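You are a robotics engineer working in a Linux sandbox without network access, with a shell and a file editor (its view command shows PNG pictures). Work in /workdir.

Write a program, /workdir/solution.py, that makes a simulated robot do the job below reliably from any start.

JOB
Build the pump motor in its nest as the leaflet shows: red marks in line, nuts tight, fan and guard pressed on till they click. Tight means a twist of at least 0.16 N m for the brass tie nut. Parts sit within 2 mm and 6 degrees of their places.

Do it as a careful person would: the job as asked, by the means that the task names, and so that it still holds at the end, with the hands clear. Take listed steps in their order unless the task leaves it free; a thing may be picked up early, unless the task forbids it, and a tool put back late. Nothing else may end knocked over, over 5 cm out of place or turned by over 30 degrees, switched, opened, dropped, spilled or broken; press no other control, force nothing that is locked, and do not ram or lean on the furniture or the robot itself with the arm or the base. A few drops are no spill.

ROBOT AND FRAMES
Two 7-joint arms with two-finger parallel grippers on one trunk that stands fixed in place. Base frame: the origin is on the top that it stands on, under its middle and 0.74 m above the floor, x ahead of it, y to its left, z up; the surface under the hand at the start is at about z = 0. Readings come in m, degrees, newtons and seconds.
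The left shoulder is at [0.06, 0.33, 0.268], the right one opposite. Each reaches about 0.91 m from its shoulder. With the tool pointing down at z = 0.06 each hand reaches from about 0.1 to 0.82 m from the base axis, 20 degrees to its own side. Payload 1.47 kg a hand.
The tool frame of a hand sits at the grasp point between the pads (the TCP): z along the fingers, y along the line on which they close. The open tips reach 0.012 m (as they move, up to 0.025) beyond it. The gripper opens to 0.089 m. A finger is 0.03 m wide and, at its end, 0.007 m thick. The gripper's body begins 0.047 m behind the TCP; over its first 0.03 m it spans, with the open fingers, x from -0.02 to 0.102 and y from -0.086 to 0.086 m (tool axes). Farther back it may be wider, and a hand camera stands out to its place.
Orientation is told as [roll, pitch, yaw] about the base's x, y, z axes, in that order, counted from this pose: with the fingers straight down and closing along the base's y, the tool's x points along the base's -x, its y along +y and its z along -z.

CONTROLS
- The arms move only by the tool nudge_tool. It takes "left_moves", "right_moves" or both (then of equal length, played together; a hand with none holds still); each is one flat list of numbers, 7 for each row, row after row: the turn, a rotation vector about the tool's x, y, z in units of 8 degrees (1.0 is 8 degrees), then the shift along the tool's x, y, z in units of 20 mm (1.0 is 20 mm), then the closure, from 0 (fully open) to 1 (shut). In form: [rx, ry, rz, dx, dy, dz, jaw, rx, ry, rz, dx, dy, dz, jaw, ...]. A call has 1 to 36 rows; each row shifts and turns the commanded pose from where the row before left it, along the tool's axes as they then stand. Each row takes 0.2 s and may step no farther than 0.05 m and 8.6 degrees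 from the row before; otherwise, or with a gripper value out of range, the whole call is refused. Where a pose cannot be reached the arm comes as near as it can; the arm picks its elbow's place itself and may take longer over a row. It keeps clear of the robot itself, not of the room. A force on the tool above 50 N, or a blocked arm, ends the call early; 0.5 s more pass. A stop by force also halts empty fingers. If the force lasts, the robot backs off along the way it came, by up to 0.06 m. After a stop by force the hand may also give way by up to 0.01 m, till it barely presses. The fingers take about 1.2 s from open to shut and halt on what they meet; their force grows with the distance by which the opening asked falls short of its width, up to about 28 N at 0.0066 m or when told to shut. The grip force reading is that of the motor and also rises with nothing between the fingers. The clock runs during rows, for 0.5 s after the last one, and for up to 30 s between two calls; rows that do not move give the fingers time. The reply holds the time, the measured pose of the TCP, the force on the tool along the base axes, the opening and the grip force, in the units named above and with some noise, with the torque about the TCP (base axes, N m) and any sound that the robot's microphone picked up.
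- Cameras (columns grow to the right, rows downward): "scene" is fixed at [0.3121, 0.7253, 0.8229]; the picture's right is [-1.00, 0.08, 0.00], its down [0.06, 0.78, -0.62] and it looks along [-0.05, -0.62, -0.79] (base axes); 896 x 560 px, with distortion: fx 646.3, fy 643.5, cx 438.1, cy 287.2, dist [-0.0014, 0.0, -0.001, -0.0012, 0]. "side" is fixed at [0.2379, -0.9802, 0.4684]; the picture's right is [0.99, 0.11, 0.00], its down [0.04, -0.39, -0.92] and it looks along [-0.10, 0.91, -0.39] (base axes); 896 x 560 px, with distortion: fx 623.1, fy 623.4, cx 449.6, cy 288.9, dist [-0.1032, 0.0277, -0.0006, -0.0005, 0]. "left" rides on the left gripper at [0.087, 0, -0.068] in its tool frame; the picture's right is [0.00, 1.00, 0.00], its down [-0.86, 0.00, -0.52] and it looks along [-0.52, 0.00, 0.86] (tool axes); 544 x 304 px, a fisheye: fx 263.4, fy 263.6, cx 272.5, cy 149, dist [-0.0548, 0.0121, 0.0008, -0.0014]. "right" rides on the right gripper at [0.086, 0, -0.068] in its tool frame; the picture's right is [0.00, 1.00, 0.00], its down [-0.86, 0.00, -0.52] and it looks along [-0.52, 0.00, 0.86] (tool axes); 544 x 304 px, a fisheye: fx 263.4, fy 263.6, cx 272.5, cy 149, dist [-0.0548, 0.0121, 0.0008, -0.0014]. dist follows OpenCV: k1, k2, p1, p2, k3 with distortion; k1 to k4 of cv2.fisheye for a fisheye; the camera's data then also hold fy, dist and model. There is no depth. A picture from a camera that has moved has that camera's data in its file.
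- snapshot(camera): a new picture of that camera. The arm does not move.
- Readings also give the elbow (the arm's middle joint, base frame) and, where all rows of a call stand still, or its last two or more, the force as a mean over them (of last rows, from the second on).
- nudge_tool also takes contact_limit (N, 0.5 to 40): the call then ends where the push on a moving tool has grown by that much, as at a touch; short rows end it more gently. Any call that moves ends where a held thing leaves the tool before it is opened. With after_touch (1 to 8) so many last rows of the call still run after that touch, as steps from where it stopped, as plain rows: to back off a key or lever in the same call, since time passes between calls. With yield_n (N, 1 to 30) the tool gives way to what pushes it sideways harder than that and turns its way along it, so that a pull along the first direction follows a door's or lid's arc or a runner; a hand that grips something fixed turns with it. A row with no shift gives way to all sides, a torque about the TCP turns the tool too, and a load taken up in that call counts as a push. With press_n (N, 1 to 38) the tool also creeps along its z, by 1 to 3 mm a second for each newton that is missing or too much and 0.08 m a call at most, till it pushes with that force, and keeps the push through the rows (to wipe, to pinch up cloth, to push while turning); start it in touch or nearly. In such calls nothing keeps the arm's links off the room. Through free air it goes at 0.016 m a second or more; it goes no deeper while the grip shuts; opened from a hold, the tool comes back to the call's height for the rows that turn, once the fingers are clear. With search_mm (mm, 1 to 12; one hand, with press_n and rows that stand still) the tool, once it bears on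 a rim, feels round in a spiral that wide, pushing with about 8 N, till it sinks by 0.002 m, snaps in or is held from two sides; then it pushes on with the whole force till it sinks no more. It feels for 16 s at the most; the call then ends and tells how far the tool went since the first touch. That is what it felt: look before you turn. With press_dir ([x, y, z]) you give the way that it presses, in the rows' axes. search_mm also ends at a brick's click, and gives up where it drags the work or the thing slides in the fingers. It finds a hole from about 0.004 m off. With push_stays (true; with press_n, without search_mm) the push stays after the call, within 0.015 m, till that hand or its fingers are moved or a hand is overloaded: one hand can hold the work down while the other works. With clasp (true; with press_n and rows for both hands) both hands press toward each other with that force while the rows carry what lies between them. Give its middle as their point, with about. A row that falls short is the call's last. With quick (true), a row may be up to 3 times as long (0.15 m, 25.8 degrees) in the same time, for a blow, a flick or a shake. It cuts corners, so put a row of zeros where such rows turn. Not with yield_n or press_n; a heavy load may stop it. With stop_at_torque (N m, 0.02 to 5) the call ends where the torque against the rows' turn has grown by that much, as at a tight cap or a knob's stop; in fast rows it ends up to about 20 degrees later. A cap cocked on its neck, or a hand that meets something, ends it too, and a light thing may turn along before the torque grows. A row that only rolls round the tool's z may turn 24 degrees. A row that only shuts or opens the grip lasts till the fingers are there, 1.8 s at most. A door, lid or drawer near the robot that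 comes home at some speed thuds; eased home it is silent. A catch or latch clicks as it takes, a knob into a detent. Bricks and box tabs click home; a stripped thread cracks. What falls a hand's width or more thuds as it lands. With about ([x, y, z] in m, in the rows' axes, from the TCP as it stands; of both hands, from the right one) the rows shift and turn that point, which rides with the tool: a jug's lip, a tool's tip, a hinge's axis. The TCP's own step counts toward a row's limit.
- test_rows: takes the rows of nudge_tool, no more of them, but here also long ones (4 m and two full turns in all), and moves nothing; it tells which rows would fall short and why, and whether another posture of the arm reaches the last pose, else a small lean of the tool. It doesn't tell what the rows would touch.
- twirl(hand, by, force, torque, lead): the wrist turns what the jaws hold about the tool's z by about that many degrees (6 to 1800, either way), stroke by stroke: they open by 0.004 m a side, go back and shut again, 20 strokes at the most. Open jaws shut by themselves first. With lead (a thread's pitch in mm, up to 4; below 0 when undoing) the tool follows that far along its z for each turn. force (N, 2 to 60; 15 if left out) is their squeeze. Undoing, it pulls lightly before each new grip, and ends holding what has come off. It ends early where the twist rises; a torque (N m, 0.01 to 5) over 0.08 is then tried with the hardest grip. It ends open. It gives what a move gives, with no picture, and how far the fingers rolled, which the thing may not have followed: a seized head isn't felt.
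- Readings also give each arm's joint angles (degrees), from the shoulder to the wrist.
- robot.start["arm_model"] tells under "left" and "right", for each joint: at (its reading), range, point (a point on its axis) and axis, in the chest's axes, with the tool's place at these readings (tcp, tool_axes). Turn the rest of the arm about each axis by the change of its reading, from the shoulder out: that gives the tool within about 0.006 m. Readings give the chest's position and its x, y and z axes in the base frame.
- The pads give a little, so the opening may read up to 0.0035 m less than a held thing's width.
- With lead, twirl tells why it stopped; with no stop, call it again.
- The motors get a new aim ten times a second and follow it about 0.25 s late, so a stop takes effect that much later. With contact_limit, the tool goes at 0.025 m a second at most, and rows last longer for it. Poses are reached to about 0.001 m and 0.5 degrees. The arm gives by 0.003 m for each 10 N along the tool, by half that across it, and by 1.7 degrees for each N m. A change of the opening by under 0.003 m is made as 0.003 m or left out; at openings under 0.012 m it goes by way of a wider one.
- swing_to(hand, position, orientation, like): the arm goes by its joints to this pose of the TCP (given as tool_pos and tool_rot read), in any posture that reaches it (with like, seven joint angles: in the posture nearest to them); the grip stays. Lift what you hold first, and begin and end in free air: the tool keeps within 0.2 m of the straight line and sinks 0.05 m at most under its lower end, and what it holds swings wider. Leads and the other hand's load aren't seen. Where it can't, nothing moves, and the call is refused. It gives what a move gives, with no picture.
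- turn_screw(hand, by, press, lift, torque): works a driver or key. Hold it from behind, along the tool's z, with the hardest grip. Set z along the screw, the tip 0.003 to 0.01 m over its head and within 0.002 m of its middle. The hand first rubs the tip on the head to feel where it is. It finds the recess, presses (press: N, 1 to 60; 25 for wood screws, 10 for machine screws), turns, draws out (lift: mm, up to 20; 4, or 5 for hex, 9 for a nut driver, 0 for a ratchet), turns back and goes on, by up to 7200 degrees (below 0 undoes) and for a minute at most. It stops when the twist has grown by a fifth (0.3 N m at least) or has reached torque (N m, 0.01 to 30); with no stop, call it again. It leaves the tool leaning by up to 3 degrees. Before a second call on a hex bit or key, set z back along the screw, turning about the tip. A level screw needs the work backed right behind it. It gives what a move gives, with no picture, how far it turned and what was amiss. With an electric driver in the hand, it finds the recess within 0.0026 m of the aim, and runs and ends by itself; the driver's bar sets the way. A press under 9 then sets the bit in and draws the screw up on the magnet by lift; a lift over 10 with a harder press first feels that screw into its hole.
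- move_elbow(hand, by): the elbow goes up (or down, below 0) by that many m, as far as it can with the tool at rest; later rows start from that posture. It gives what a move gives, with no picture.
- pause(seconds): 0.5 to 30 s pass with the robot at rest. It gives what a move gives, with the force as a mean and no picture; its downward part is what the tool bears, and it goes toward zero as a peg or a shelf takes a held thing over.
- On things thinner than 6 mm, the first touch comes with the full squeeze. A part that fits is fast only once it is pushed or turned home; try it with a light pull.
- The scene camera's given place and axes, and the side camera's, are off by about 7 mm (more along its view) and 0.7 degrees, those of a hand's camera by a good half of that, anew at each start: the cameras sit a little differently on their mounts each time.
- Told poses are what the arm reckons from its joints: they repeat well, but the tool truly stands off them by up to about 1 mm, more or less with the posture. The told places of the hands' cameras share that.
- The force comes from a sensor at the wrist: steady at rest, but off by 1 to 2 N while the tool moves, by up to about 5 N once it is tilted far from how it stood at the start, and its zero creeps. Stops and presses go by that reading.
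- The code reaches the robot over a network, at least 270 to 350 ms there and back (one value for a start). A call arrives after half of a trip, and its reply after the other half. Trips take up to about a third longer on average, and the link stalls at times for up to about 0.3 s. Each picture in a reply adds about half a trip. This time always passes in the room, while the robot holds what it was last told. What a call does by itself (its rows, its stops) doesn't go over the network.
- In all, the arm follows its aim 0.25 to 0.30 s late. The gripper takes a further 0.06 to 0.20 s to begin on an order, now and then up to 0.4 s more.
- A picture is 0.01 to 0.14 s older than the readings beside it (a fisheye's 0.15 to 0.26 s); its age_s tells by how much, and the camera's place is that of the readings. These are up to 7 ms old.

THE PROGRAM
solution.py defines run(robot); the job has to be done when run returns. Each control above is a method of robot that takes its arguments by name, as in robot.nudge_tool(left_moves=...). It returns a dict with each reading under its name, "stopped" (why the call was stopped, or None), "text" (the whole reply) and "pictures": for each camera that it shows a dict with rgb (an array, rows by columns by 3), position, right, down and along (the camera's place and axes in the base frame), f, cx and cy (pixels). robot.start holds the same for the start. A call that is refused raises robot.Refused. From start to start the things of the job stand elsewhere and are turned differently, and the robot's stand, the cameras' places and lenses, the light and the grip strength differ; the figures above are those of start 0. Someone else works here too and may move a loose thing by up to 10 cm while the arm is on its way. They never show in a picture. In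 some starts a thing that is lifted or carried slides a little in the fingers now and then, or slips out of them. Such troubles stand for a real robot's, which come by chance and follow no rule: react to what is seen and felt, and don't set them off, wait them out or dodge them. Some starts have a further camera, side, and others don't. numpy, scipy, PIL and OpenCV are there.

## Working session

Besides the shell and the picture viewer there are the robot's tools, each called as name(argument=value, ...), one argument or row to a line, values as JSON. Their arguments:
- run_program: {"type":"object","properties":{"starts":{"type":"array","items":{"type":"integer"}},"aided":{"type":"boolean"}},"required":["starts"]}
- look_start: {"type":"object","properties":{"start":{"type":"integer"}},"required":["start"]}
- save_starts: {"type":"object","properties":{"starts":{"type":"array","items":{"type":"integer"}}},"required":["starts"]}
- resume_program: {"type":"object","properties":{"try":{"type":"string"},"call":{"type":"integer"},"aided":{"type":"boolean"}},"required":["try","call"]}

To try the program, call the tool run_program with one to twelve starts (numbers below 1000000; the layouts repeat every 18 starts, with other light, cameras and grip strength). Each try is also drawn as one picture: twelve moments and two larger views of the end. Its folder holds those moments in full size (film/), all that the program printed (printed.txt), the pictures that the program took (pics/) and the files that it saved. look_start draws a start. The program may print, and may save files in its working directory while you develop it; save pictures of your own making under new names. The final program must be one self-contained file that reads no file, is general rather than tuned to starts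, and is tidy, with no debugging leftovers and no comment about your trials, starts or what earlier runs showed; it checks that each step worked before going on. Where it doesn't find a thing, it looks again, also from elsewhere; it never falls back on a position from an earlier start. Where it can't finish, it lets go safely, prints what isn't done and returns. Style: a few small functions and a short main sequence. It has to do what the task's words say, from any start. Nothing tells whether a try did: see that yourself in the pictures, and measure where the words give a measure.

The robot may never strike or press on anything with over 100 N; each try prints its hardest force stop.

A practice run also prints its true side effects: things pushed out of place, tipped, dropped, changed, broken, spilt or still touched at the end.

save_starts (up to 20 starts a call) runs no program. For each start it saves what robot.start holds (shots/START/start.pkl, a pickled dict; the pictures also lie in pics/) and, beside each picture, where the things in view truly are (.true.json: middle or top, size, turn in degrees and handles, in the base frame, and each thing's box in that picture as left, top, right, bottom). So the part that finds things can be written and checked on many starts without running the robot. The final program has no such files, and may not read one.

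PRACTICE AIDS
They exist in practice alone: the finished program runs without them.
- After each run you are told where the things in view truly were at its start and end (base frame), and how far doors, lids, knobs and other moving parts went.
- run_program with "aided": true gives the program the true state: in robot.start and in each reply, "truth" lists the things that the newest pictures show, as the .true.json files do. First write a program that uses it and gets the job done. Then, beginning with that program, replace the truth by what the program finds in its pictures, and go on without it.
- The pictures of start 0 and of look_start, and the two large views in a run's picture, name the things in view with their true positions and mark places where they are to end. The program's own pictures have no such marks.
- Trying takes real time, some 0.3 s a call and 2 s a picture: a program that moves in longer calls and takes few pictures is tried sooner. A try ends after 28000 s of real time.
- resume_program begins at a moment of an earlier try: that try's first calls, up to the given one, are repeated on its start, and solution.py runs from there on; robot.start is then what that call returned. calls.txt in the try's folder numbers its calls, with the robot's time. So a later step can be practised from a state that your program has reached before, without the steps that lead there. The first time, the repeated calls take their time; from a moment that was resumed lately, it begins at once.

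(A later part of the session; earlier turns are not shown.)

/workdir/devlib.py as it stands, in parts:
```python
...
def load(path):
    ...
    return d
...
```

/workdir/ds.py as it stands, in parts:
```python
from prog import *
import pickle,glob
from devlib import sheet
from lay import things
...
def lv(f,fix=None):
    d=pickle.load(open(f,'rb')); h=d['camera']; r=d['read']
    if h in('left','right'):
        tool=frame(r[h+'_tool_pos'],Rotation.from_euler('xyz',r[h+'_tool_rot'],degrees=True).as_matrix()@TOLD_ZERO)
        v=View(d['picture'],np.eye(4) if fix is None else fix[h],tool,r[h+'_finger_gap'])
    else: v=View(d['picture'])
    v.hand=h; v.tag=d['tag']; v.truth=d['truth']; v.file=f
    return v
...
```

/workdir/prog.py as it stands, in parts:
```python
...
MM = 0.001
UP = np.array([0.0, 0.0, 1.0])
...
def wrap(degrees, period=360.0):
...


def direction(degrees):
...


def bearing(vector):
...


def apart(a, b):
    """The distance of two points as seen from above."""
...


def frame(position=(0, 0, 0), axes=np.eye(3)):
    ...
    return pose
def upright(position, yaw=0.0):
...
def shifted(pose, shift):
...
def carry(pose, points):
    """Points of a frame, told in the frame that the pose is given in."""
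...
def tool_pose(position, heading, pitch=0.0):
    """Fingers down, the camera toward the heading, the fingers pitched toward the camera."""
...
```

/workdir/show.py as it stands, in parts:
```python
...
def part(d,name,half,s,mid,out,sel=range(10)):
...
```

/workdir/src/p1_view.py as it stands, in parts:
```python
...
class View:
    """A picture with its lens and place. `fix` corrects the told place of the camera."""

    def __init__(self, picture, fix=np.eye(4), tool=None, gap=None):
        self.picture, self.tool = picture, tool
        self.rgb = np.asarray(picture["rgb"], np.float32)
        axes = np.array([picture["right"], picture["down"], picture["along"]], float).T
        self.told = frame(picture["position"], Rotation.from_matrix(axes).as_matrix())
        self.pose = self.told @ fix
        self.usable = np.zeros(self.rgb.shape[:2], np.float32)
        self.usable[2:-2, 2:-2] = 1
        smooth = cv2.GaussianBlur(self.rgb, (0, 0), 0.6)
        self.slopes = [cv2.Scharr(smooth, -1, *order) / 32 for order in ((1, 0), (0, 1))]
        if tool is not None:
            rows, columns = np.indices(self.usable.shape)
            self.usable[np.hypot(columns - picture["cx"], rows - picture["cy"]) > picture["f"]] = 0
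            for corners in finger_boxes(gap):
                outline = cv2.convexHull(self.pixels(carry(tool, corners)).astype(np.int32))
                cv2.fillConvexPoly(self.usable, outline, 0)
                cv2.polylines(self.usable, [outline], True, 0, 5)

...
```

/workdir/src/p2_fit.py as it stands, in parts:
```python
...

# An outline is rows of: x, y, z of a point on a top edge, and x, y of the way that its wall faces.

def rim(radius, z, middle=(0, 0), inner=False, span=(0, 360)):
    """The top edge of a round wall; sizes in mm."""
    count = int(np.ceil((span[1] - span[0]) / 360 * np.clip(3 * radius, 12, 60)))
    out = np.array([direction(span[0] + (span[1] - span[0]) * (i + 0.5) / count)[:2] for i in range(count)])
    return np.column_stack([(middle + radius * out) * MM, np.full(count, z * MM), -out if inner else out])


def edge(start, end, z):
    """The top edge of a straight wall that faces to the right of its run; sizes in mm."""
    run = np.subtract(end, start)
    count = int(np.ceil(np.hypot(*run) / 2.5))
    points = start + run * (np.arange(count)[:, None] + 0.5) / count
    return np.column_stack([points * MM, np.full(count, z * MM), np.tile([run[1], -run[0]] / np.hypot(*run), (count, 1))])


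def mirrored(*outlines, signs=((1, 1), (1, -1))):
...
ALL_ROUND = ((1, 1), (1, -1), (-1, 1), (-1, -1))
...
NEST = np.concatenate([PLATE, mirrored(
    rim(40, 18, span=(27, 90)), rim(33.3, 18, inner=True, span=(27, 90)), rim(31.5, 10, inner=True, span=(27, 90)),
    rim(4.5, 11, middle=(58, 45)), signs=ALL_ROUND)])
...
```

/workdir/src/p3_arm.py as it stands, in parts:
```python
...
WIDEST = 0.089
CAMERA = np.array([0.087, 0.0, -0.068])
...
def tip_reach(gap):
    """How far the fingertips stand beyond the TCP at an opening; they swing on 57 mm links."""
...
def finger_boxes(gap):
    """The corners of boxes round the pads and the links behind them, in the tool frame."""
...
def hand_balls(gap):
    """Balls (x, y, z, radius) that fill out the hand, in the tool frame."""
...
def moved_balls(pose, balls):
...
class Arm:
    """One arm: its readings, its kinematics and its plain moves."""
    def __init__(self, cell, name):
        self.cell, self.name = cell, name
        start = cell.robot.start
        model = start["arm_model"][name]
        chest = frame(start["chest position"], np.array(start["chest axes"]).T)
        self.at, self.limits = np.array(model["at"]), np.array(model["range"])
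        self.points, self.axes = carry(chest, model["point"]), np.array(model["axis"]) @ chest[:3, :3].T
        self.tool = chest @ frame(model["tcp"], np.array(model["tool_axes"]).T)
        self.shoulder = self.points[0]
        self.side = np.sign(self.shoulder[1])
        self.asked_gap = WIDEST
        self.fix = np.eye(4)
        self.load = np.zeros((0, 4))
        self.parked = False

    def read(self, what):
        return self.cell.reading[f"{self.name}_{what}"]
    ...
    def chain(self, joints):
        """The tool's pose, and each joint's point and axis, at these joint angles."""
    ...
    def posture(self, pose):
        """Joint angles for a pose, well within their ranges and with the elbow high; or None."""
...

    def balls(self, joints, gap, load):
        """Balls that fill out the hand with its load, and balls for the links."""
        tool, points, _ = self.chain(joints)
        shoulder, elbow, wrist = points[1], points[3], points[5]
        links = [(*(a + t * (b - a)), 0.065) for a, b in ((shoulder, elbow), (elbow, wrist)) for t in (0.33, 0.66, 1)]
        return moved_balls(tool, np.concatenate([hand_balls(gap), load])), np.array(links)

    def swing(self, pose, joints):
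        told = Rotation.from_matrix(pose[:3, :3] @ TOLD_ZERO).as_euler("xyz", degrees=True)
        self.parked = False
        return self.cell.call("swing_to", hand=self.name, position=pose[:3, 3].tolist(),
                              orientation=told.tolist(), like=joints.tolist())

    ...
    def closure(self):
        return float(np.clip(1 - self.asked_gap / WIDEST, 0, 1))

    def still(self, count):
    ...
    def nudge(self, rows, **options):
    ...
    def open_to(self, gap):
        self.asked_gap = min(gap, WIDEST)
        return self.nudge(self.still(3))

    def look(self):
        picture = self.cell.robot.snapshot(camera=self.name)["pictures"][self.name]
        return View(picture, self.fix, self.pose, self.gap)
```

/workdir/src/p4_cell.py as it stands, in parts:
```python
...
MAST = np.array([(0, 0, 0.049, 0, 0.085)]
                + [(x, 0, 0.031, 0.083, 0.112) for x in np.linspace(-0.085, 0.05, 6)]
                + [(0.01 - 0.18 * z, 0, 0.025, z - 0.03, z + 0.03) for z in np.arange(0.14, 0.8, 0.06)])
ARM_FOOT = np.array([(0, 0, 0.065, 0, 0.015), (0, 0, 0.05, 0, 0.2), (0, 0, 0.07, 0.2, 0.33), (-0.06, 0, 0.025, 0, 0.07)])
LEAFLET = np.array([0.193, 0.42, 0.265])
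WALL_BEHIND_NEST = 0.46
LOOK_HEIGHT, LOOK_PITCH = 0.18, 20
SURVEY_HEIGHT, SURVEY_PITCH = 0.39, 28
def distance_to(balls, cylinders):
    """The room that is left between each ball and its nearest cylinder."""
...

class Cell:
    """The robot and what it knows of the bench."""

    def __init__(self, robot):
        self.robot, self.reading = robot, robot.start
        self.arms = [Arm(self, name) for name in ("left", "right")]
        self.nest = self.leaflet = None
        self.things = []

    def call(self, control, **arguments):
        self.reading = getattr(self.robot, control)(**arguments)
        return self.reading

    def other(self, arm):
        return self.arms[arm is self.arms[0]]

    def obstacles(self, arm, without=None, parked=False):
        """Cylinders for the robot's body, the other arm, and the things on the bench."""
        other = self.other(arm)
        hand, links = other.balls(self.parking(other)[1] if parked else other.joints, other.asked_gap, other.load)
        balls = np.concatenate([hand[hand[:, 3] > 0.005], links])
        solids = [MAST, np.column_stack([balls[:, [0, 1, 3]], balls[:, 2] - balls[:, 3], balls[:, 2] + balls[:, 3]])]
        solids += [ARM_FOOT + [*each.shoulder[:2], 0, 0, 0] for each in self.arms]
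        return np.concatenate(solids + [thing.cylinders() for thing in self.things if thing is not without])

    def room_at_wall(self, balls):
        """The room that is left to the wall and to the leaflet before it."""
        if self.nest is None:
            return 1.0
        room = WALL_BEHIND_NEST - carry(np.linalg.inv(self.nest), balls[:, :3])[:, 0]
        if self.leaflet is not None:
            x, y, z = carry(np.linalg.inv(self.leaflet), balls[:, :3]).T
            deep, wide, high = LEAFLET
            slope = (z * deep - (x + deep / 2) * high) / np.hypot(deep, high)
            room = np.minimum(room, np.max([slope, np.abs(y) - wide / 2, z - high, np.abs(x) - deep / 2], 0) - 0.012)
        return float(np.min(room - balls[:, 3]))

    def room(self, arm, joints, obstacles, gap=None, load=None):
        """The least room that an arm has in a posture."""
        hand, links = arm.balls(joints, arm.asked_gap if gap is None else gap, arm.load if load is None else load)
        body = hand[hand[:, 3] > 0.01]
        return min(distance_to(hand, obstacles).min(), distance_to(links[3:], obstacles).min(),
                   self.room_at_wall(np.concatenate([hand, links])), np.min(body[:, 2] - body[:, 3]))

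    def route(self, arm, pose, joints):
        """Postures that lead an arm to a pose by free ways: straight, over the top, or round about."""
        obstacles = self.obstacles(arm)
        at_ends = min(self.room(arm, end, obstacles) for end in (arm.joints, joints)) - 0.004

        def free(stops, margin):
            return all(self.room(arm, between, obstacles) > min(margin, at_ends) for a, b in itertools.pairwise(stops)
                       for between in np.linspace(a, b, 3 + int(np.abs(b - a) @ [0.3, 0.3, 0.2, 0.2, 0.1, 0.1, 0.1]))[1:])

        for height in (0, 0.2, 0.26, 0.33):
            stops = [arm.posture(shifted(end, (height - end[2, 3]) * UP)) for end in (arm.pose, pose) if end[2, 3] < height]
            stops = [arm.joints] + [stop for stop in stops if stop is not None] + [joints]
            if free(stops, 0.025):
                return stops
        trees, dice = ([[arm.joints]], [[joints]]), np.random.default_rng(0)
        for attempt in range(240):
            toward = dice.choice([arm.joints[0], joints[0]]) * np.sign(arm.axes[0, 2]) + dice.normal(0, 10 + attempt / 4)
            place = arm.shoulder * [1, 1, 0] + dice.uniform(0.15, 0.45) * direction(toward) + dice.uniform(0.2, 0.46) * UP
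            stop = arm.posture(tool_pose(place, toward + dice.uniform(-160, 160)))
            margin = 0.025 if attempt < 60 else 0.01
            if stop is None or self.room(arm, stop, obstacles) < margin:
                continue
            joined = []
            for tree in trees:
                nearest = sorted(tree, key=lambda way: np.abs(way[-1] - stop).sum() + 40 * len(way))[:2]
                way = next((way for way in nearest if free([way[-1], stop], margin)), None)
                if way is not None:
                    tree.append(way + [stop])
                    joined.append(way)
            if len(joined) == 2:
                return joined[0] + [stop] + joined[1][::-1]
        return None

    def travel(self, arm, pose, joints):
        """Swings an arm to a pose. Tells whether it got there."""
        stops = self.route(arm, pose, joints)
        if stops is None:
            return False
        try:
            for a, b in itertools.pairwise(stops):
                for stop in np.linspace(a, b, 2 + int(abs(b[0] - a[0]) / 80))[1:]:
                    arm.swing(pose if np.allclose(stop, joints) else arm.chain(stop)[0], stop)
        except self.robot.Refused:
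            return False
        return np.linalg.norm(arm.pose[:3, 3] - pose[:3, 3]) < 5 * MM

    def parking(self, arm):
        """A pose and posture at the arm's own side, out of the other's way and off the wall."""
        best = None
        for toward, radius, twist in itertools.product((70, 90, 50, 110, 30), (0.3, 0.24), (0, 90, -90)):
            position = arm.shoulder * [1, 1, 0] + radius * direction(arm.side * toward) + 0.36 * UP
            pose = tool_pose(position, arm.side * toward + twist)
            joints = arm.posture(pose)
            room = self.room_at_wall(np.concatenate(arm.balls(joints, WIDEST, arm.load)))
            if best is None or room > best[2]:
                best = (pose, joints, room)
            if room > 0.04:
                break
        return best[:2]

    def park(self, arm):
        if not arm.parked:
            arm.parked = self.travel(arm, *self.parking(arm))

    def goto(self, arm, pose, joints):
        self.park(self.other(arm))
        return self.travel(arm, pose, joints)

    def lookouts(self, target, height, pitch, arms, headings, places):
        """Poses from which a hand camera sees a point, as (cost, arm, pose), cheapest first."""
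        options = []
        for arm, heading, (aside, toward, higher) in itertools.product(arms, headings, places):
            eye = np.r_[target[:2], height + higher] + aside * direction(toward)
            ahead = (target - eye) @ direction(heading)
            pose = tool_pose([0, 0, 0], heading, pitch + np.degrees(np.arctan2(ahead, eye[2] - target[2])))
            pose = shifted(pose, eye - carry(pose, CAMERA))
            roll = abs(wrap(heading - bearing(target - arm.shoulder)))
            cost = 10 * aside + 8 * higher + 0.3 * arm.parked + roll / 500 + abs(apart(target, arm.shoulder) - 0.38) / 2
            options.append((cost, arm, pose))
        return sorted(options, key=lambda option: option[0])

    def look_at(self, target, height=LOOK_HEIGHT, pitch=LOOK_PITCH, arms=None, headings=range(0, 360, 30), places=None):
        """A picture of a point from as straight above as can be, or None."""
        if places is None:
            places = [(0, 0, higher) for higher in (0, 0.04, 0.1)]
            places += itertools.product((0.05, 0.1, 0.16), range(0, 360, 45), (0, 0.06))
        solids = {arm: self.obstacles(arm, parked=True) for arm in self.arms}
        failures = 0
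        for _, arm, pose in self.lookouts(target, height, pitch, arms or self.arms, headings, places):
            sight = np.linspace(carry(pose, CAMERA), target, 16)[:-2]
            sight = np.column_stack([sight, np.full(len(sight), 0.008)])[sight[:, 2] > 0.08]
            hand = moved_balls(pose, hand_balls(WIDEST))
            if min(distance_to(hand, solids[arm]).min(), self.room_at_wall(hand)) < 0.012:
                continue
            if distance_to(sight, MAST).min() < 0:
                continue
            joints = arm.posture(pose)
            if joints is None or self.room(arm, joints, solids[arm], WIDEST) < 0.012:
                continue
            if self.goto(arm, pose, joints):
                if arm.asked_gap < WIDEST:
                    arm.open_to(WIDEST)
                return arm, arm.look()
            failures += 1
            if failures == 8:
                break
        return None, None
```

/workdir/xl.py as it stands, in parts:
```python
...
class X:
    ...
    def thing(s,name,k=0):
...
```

View /workdir/v/a.png

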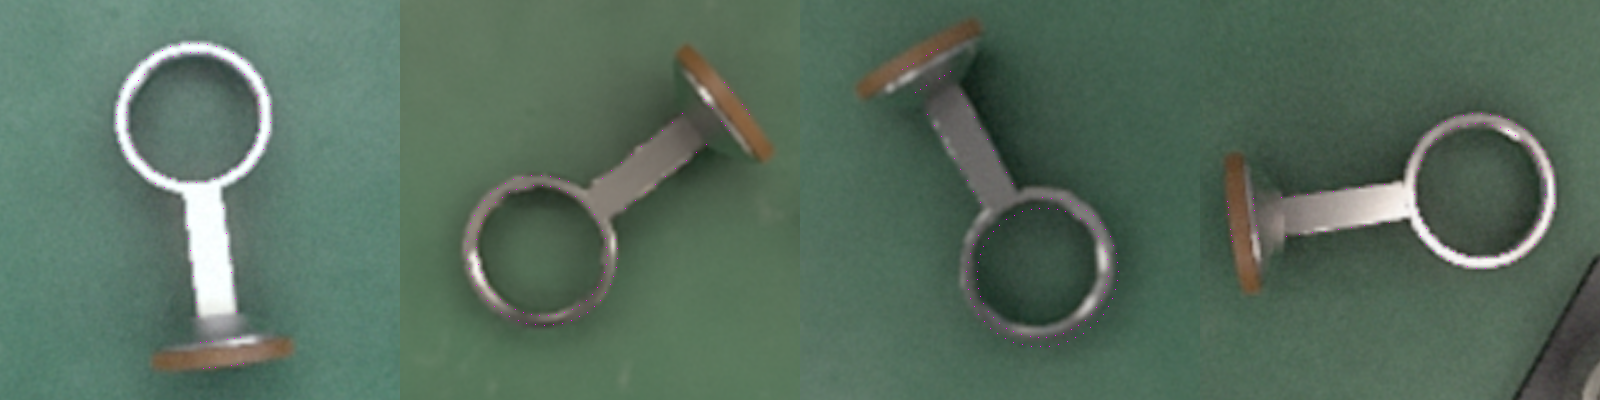

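```bash
cd /workdir
git mv 2>/dev/null; mv src/p4_cell.py src/p5_cell.py; mv src/p3_arm.py src/p4_arm.py
cat > src/p3_parts.py <<'E'

# ---------------------------------------------------------------- the parts and their places

@dataclass(eq=False)
class Kind:
    """A kind of part, in mm, in a frame at its foot: x toward the red marks, y along the studs."""
    name: str
    outline: np.ndarray
    solids: list            # upright cylinders that fill it out: x, y, radius, bottom, top
    width: float            # between the pads
    tips: float             # the height of the fingertips on it
    floor: float            # the least height of a leaning finger's corner
    middle: float = 0       # x of the point between the pads
    headings: tuple = tuple(range(0, 360, 15))
    period: float = 0       # the turn after which it looks the same; 0 if it is round

    @property
    def height(self):
        return max(solid[4] for solid in self.solids) * MM

    @property
    def radius(self):
        return max(np.hypot(x, y) + radius for x, y, radius, _, _ in self.solids) * MM

    def cylinders(self, pose):
        solids = np.array(self.solids, float) * MM
        feet = carry(pose, solids[:, :3] * [1, 1, 0])
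        return np.column_stack([feet[:, :2], solids[:, 2], solids[:, 3:] + feet[:, 2:]])

    def balls(self, pose):
        """Small balls along the rims of its cylinders."""
        points = [np.array([x, y, z]) + radius * direction(degrees) for x, y, radius, *ends in self.solids
                  for z in ends for degrees in range(0, 360, 45 if radius > 8 else 180)]
        return np.column_stack([carry(pose, np.array(points) * MM), np.full(len(points), 3 * MM)])

    def grasp(self, heading, pitch=0):
        """The tool's pose on the part. Leaning fingers take it near their lower corner."""
        height = self.floor + 7 * np.sin(np.radians(abs(pitch))) if pitch else self.tips
        pads = tool_pose(np.array([self.middle, 0, height]) * MM, heading, pitch)
        return pads @ frame([8 * MM * np.sign(pitch), 0, -tip_reach(self.width * MM)])


def rims(z, *radii):
    return np.concatenate([rim(radius, z) for radius in radii])


def ring(name, radii, height, tips, floor=1.2):
    return Kind(name, rims(height, *radii), [(0, 0, radii[0], 0, height)], 2 * radii[0], tips, floor)


SHIELD = Kind(
    "end shield",
    np.concatenate([rims(22, 31, 28.8), rim(24.9, 18), rims(16, 16, 14), rim(6.8, 6),
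                    mirrored(edge((11, 34), (11, 50), 10), edge((8, 53), (3, 53), 10), signs=ALL_ROUND)]),
    [(0, 0, 31, 0, 22)] + [(0, y, *size) for y in (-44, 44) for size in ((13, 0, 10), (3.5, 0, 77))],
    width=62, tips=11, floor=4, headings=(90, 270), period=180)
BEARING = ring("black-sealed bearing", (12.7, 10.4, 7.6, 5), 8, tips=4.3)
STATOR = Kind("stator", rim(27.9, 38.2), [(0, 0, 28, 8, 38), (0, 0, 25.5, 0, 46)], width=56, tips=20, floor=12)
ROTOR = Kind("rotor", rim(15.4, 37), [(0, 0, 16, 13, 37), (0, 0, 5, 0, 105)], width=10, tips=83, floor=78)
SPACER = ring("brass spacer", (7.85, 5.2), 15, tips=8, floor=2)
CRANKCASE = Kind(
    "crankcase",
    np.concatenate([rims(28, 28.7, 16, 14), rim(9, 21), mirrored(
        rim(31.1, 28, span=(0, 65)), rim(31.1, 28, span=(112, 140)), rim(3.1, 28, middle=(0, 44)),
        edge((10, 33), (10, 50), 28), edge((7, 53), (-7, 53), 28), edge((-10, 50), (-10, 33), 28),
        edge((-49, 18), (-49, 9), 45), edge((-43.8, 9), (-43.8, 18), 45), edge((-44, 19.2), (-49, 19.2), 45))]),
    [(0, 0, 31, 0, 28), (0, 42, 13, 16, 28), (0, -42, 13, 16, 28), (-35, 13, 8, 17, 28), (-35, -13, 8, 17, 28)]
    + [(-46, y, 4.5, 17, 45) for y in (-15, -7.5, 0, 7.5, 15)],
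    width=80, tips=17, floor=12, middle=-9, headings=(90, 270), period=360)
NUT = ring("brass tie nut", (10.3, 2.8), 14, tips=4, floor=2)
ECCENTRIC = Kind(
    "eccentric",
    np.concatenate([rim(10, 16, middle=(-3, 0)), rim(4.8, 16),
                    mirrored(rim(24, 8, span=(0, 62)), edge((8.8, 21.4), (-6, 13), 8))]),
    [(4, 0, 21, 0, 8), (-3, 0, 10, 0, 16)], width=20, tips=9.5, floor=9.2, middle=-3, period=360)
RED_BEARING = ring("red-sealed bearing", (15.75, 14, 12, 9.9), 8, tips=2.5)
ROD = Kind(
    "piston rod",
    np.concatenate([rim(19.2, 8, span=(-155, 155)), rim(16.7, 8), mirrored(
        edge((-22, 4.6), (-50, 4.6), 7), edge((-54.2, 0), (-54.2, 5), 20.7), edge((-59.6, 5), (-59.6, 0), 20.7))]),
    [(0, 0, 19.5, 0, 8), (-27, 0, 7, 0, 8), (-41, 0, 7, 0, 8)] + [(-56, y, 6, -13, 21) for y in (-11, 0, 11)],
    width=39, tips=2.2, floor=2, headings=(0, 180), period=360)
COLLAR = ring("blue collar", (10.9, 5), 10, tips=2.5)
FAN = ring("fan", (24.4, 22.4, 10, 4.75), 14, tips=4, floor=2)
GUARD = Kind(
    "guard",
    np.concatenate([rims(54.4, 31.9, 25.2), rim(11.9, 66),
                    mirrored(edge((10.5, 8.4), (18.5, 16.4), 53), edge((16.4, 18.5), (8.4, 10.5), 53), signs=ALL_ROUND)]),
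    [(0, 0, 32, 0, 54.4), (0, 0, 12, 0, 66)], width=24, tips=56, floor=55.7, period=90)


@dataclass(eq=False)
class Thing:
    """A part and where it stands."""
    kind: Kind
    pose: np.ndarray

    @property
    def position(self):
        return self.pose[:3, 3]

    def cylinders(self):
        return self.kind.cylinders(self.pose)


@dataclass(eq=False)
class Step:
    """A step of the leaflet. Places are in mm, in the frame of the motor on the bench."""
    kind: Kind
    place: tuple            # of the part's foot when it is home
    entry: float            # the height of its foot where it first meets the motor
    drop: float = 0         # how far short of home the fingers let it go
    headings: tuple = tuple(range(0, 360, 15))

    @property
    def seat(self):
        return upright(np.array(self.place) * MM)


ACROSS_STUDS = (90, 270)
STEPS = [
    Step(SHIELD, (0, 0, 10), 18, headings=ACROSS_STUDS),
    Step(BEARING, (0, 0, 18), 26, drop=5.5, headings=ACROSS_STUDS),
    Step(STATOR, (0, 0, 20), 32, headings=ACROSS_STUDS),
    Step(ROTOR, (0, 0, 18), 54),
    Step(SPACER, (0, 0, 55), 123, drop=5),
    Step(CRANKCASE, (0, 0, 54), 72),
    Step(NUT, (0, 44, 82), 87),
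    Step(NUT, (0, -44, 82), 87),
    Step(BEARING, (0, 0, 74), 123, drop=4.5),
    Step(ECCENTRIC, (0, 0, 82), 123),
    Step(RED_BEARING, (-3, 0, 90), 98),
    Step(ROD, (-3, 0, 90), 99),
    Step(COLLAR, (0, 0, 98), 123),
    Step(FAN, (0, 0, 108), 123),
    Step(GUARD, (0, 0, 79), 82),
]
E
python - <<'E'
import re
s=open('/workdir/src/p2_fit.py').read()
s=s.replace('''# An outline is rows of: x, y, z of a point on a top edge, and x, y of the way that its wall faces.

def rim(radius, z, middle=(0, 0), inner=False, span=(0, 360)):
    """The top edge of a round wall; sizes in mm."""''','''# An outline is rows of: x, y, z of a point on a level edge, and x, y of the way across that edge.

def rim(radius, z, middle=(0, 0), span=(0, 360)):
    """A round edge; sizes in mm."""''').replace("-out if inner else out]","out]").replace('inner=True, ','').replace('"""The top edge of a straight wall that faces to the right of its run; sizes in mm."""','"""A straight edge; sizes in mm."""')
open('/workdir/src/p2_fit.py','w').write(s)
E
python - <<'E'
s=open('/workdir/src/p5_cell.py').read()
a=s.index('class Cell:'); 
s=s[:a]+'''class Cell:
    """The robot and what it knows of the bench."""

    def __init__(self, robot):
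        self.robot, self.reading = robot, robot.start
        self.arms = [Arm(self, name) for name in ("left", "right")]
        self.nest = self.leaflet = None
        self.things, self.built = [], []

    def call(self, control, **arguments):
        self.reading = getattr(self.robot, control)(**arguments)
        return self.reading

    def other(self, arm):
        return self.arms[arm is self.arms[0]]

    def fixed_obstacles(self, without=None):
        """Cylinders for the robot's stand and the things on the bench."""
        solids = [MAST] + [ARM_FOOT + [*arm.shoulder[:2], 0, 0, 0] for arm in self.arms]
        return np.concatenate(solids + [thing.cylinders() for thing in self.things + self.built if thing is not without])

    def room_at_wall(self, balls):
        """The room that is left to the wall and to the leaflet before it."""
        if self.nest is None:
            return 1.0
        room = WALL_BEHIND_NEST - carry(np.linalg.inv(self.nest), balls[:, :3])[:, 0]
        if self.leaflet is not None:
            x, y, z = carry(np.linalg.inv(self.leaflet), balls[:, :3]).T
            deep, wide, high = LEAFLET
            slope = (z * deep - (x + deep / 2) * high) / np.hypot(deep, high)
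            room = np.minimum(room, np.max([slope, np.abs(y) - wide / 2, z - high, np.abs(x) - deep / 2], 0) - 0.012)
        return float(np.min(room - balls[:, 3]))

    def room(self, arm, joints, obstacles, load=None):
        """The least room that an arm has in a posture."""
        hand, links = arm.balls(joints, load)
        return min(distance_to(np.concatenate([hand, links[3:]]), obstacles).min(),
                   self.room_at_wall(np.concatenate([hand, links])), np.min(hand[:, 2] - hand[:, 3]) - CLUTTER)

    def reach(self, arm, pose, obstacles, load=None):
        """A posture for a pose in free air, or None."""
        if distance_to(moved_balls(pose, hand_balls(arm.asked_gap)), obstacles).min() < LEAST_ROOM:
            return None
        joints = arm.posture(pose)
        return joints if joints is not None and self.room(arm, joints, obstacles, load) >= LEAST_ROOM else None

    def route(self, arm, pose, joints):
        """Postures that lead an arm to a pose by free ways: straight, over the top, or round about."""
        other = self.other(arm)
        obstacles = np.concatenate([self.fixed_obstacles(), other.cylinders(other.joints)])
        ends = [(end, self.room(arm, end, obstacles) - 0.004) for end in (arm.joints, joints)]

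        def free(stops, margin):
            for a, b in itertools.pairwise(stops):
                for between in np.linspace(a, b, 3 + int(np.abs(b - a) @ JOINT_SWEEP / 0.025))[1:]:
                    needed = min(margin, *(room + 0.08 * np.abs(between - end) @ JOINT_SWEEP for end, room in ends))
                    if self.room(arm, between, obstacles) < needed:
                        return False
            return True

        for height in (0, 0.17, 0.22, 0.27, 0.33):
            stops = [arm.posture(shifted(end, (height - end[2, 3]) * UP))
                     for end in (arm.pose, pose) if end[2, 3] < height - 0.02]
            stops = [arm.joints] + [stop for stop in stops if stop is not None] + [joints]
            if free(stops, 0.025):
                return stops
        trees, dice = ([[arm.joints]], [[joints]]), np.random.default_rng(0)
        for attempt in range(300):
            toward = (arm.joints[0] + dice.uniform() * (joints[0] - arm.joints[0])) * np.sign(arm.axes[0, 2])
            toward += dice.normal(0, 10 + attempt / 10)
            place = arm.shoulder * [1, 1, 0] + dice.uniform(0.14, 0.45) * direction(toward) + dice.uniform(0.15, 0.5) * UP
            stop = arm.posture(tool_pose(place, toward + dice.uniform(-160, 160)))
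            margin = 0.025 if attempt < 60 else LEAST_ROOM
            if stop is None or self.room(arm, stop, obstacles) < margin:
                continue
            joined = []
            for tree in trees:
                nearest = sorted(tree, key=lambda way: np.abs(way[-1] - stop).sum() + 40 * len(way))[:2]
                way = next((way for way in nearest if free([way[-1], stop], margin)), None)
                if way is not None:
                    tree.append(way + [stop])
                    joined.append(way)
            if len(joined) == 2:
                return joined[0] + [stop] + joined[1][::-1]
        return None

    def travel(self, arm, pose, joints):
        """Swings an arm to a pose. Tells whether it got there."""
        stops = self.route(arm, pose, joints)
        if stops is None:
            return False
        try:
            for a, b in itertools.pairwise(stops):
                for stop in np.linspace(a, b, 2 + int(abs(b[0] - a[0]) / 80))[1:]:
                    if arm.swing(pose if np.allclose(stop, joints) else arm.chain(stop)[0], stop)["stopped"]:
                        return False
        except self.robot.Refused:
            return False
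        return np.linalg.norm(arm.pose[:3, 3] - pose[:3, 3]) < 5 * MM

    def parkings(self, arm):
        """Poses and postures out of the way, as far to the arm's own side as the wall allows."""
        obstacles, inward = self.fixed_obstacles(), bearing(self.nest[:3, 3] - arm.shoulder)
        for toward, radius in itertools.product((95, 70, 45, 20, 0, -20, -40), (0.42, 0.3)):
            sweep = [arm.shoulder + radius * direction(on) for on in np.linspace(inward, arm.side * toward, 8)]
            if self.room_at_wall(np.array([(x, y, 0.4, 0.09) for x, y, _ in sweep])) < 0:
                continue
            for twist in (0, 90, -90):
                pose = tool_pose(sweep[-1] * [1, 1, 0] + 0.38 * UP, arm.side * toward + twist)
                joints = self.reach(arm, pose, obstacles)
                if joints is not None and self.room(arm, joints, obstacles) > 0.03:
                    yield pose, joints
                    break

    def goto(self, arm, pose, joints):
        """Parks the other arm and swings this one to a pose. Tells whether it got there."""
        other = self.other(arm)

        def apart_at(posture):
            return distance_to(np.concatenate(arm.balls(joints)), other.cylinders(posture)).min() > 0.02

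        if not (other.parked and apart_at(other.joints)):
            spots = itertools.islice((spot for spot in self.parkings(other) if apart_at(spot[1])), 3)
            other.parked = any(self.travel(other, *spot) for spot in spots)
        return apart_at(other.joints) and self.travel(arm, pose, joints)

    def lookouts(self, target, height, pitch, arms, headings, places):
        """Poses from which a hand camera sees a point, as (cost, arm, pose), cheapest first."""
        options = []
        for arm, heading, (aside, toward, higher) in itertools.product(arms, headings, places):
            eye = np.r_[target[:2], height + higher] + aside * direction(toward)
            ahead = (target - eye) @ direction(heading)
            pose = tool_pose([0, 0, 0], heading, pitch + np.degrees(np.arctan2(ahead, eye[2] - target[2])))
            pose = shifted(pose, eye - carry(pose, CAMERA))
            roll = abs(wrap(heading - bearing(target - arm.shoulder)))
            cost = 10 * aside + 8 * higher + 0.3 * arm.parked + roll / 500 + abs(apart(target, arm.shoulder) - 0.38) / 2
            options.append((cost, arm, pose))
        return sorted(options, key=lambda option: option[0])

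    def look_at(self, target, height=LOOK_HEIGHT, pitch=LOOK_PITCH, arms=None, headings=range(0, 360, 30), places=None):
        """A picture of a point from as straight above as can be, or None."""
        if places is None:
            places = [(0, 0, higher) for higher in (0, 0.04, 0.1)]
            places += itertools.product((0.05, 0.1, 0.16), range(0, 360, 45), (0, 0.06))
        obstacles, failures = self.fixed_obstacles(), 0
        for _, arm, pose in self.lookouts(target, height, pitch, arms or self.arms, headings, places):
            sight = np.linspace(carry(pose, CAMERA), target, 16)[:-2]
            sight = np.column_stack([sight, np.full(len(sight), 0.008)])[sight[:, 2] > 0.08]
            joints = self.reach(arm, pose, obstacles) if distance_to(sight, MAST).min() > 0 else None
            if joints is None:
                continue
            if self.goto(arm, pose, joints):
                return arm.look()
            failures += 1
            if failures == 8:
                break
        return None
'''
s=s.replace("LOOK_HEIGHT, LOOK_PITCH","CLUTTER, LEAST_ROOM = 0.02, 0.012\nJOINT_SWEEP = np.radians([0.5, 0.5, 0.3, 0.4, 0.25, 0.3, 0.1])\nLOOK_HEIGHT, LOOK_PITCH",1)
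open('/workdir/src/p5_cell.py','w').write(s)
s=open('/workdir/src/p4_arm.py').read()
a=s.index('    def balls(self, joints'); b=s.index('    def swing(')
s=s[:a]+'''    def balls(self, joints, load=None):
        """Balls that fill out the hand with its load, and balls for the links."""
        tool, points, _ = self.chain(joints)
        shoulder, elbow, wrist = points[1], points[3], points[5]
        links = [(*(a + t * (b - a)), 0.065) for a, b in ((shoulder, elbow), (elbow, wrist)) for t in (0.33, 0.66, 1)]
        hand = np.concatenate([hand_balls(self.asked_gap), self.load if load is None else load])
        return moved_balls(tool, hand), np.array(links)

    def cylinders(self, joints):
        """Cylinders for the room that this arm claims from the other."""
        x, y, z, radius = np.concatenate(self.balls(joints)).T
        return np.column_stack([x, y, radius + 0.04, z - radius - 0.04, z + radius + 0.04])[radius > 0.005]

'''+s[b:]
s=s.replace("return View(picture, self.fix, self.pose, self.gap)","return View(picture, self)")
s=s.replace('''        return float(np.clip(1 - self.asked_gap / WIDEST, 0, 1))''','''        return 1.0 if self.gripping else float(np.clip(1 - self.asked_gap / WIDEST, 0, 1))''')
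s=s.replace("        self.parked = False\n\n    def read","        self.parked = self.gripping = False\n\n    def read")
s=s.replace('''        self.asked_gap = min(gap, WIDEST)
        return self.nudge(self.still(3))
''','''        self.asked_gap, self.gripping, self.load = min(gap, WIDEST), False, self.load[:0]
        return self.nudge(self.still(1))

    def grip(self):
        self.gripping = True
        self.nudge(self.still(2))
        self.asked_gap = self.gap
''')
open('/workdir/src/p4_arm.py','w').write(s)
s=open('/workdir/src/p1_view.py').read()
s=s.replace('''    """A picture with its lens and place. `fix` corrects the told place of the camera."""

    def __init__(self, picture, fix=np.eye(4), tool=None, gap=None):
        self.picture, self.tool = picture, tool
''','''    """A picture with its lens and place, and the arm that took it."""

    def __init__(self, picture, arm=None):
        self.picture, self.arm = picture, arm
''').replace("self.pose = self.told @ fix","self.pose = self.told @ arm.fix if arm else self.told").replace('''        if tool is not None:
''','''        if arm:
            self.tool = arm.pose
''').replace("finger_boxes(gap):","finger_boxes(arm.gap):").replace("carry(tool, corners)","carry(self.tool, corners)")
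open('/workdir/src/p1_view.py','w').write(s)
s=open('/workdir/ds.py').read()
s=s.replace("v=View(d['picture'],np.eye(4) if fix is None else fix[h],tool,r[h+'_finger_gap'])","v=View(d['picture'],SimpleNamespace(fix=np.eye(4) if fix is None else fix[h],pose=tool,gap=r[h+'_finger_gap'],name=h))").replace("import pickle,glob","import pickle,glob\nfrom types import SimpleNamespace")
open('/workdir/ds.py','w').write(s)
E
cat build.sh
```

```text
cat /workdir/src/p*.py > /workdir/prog.py
```

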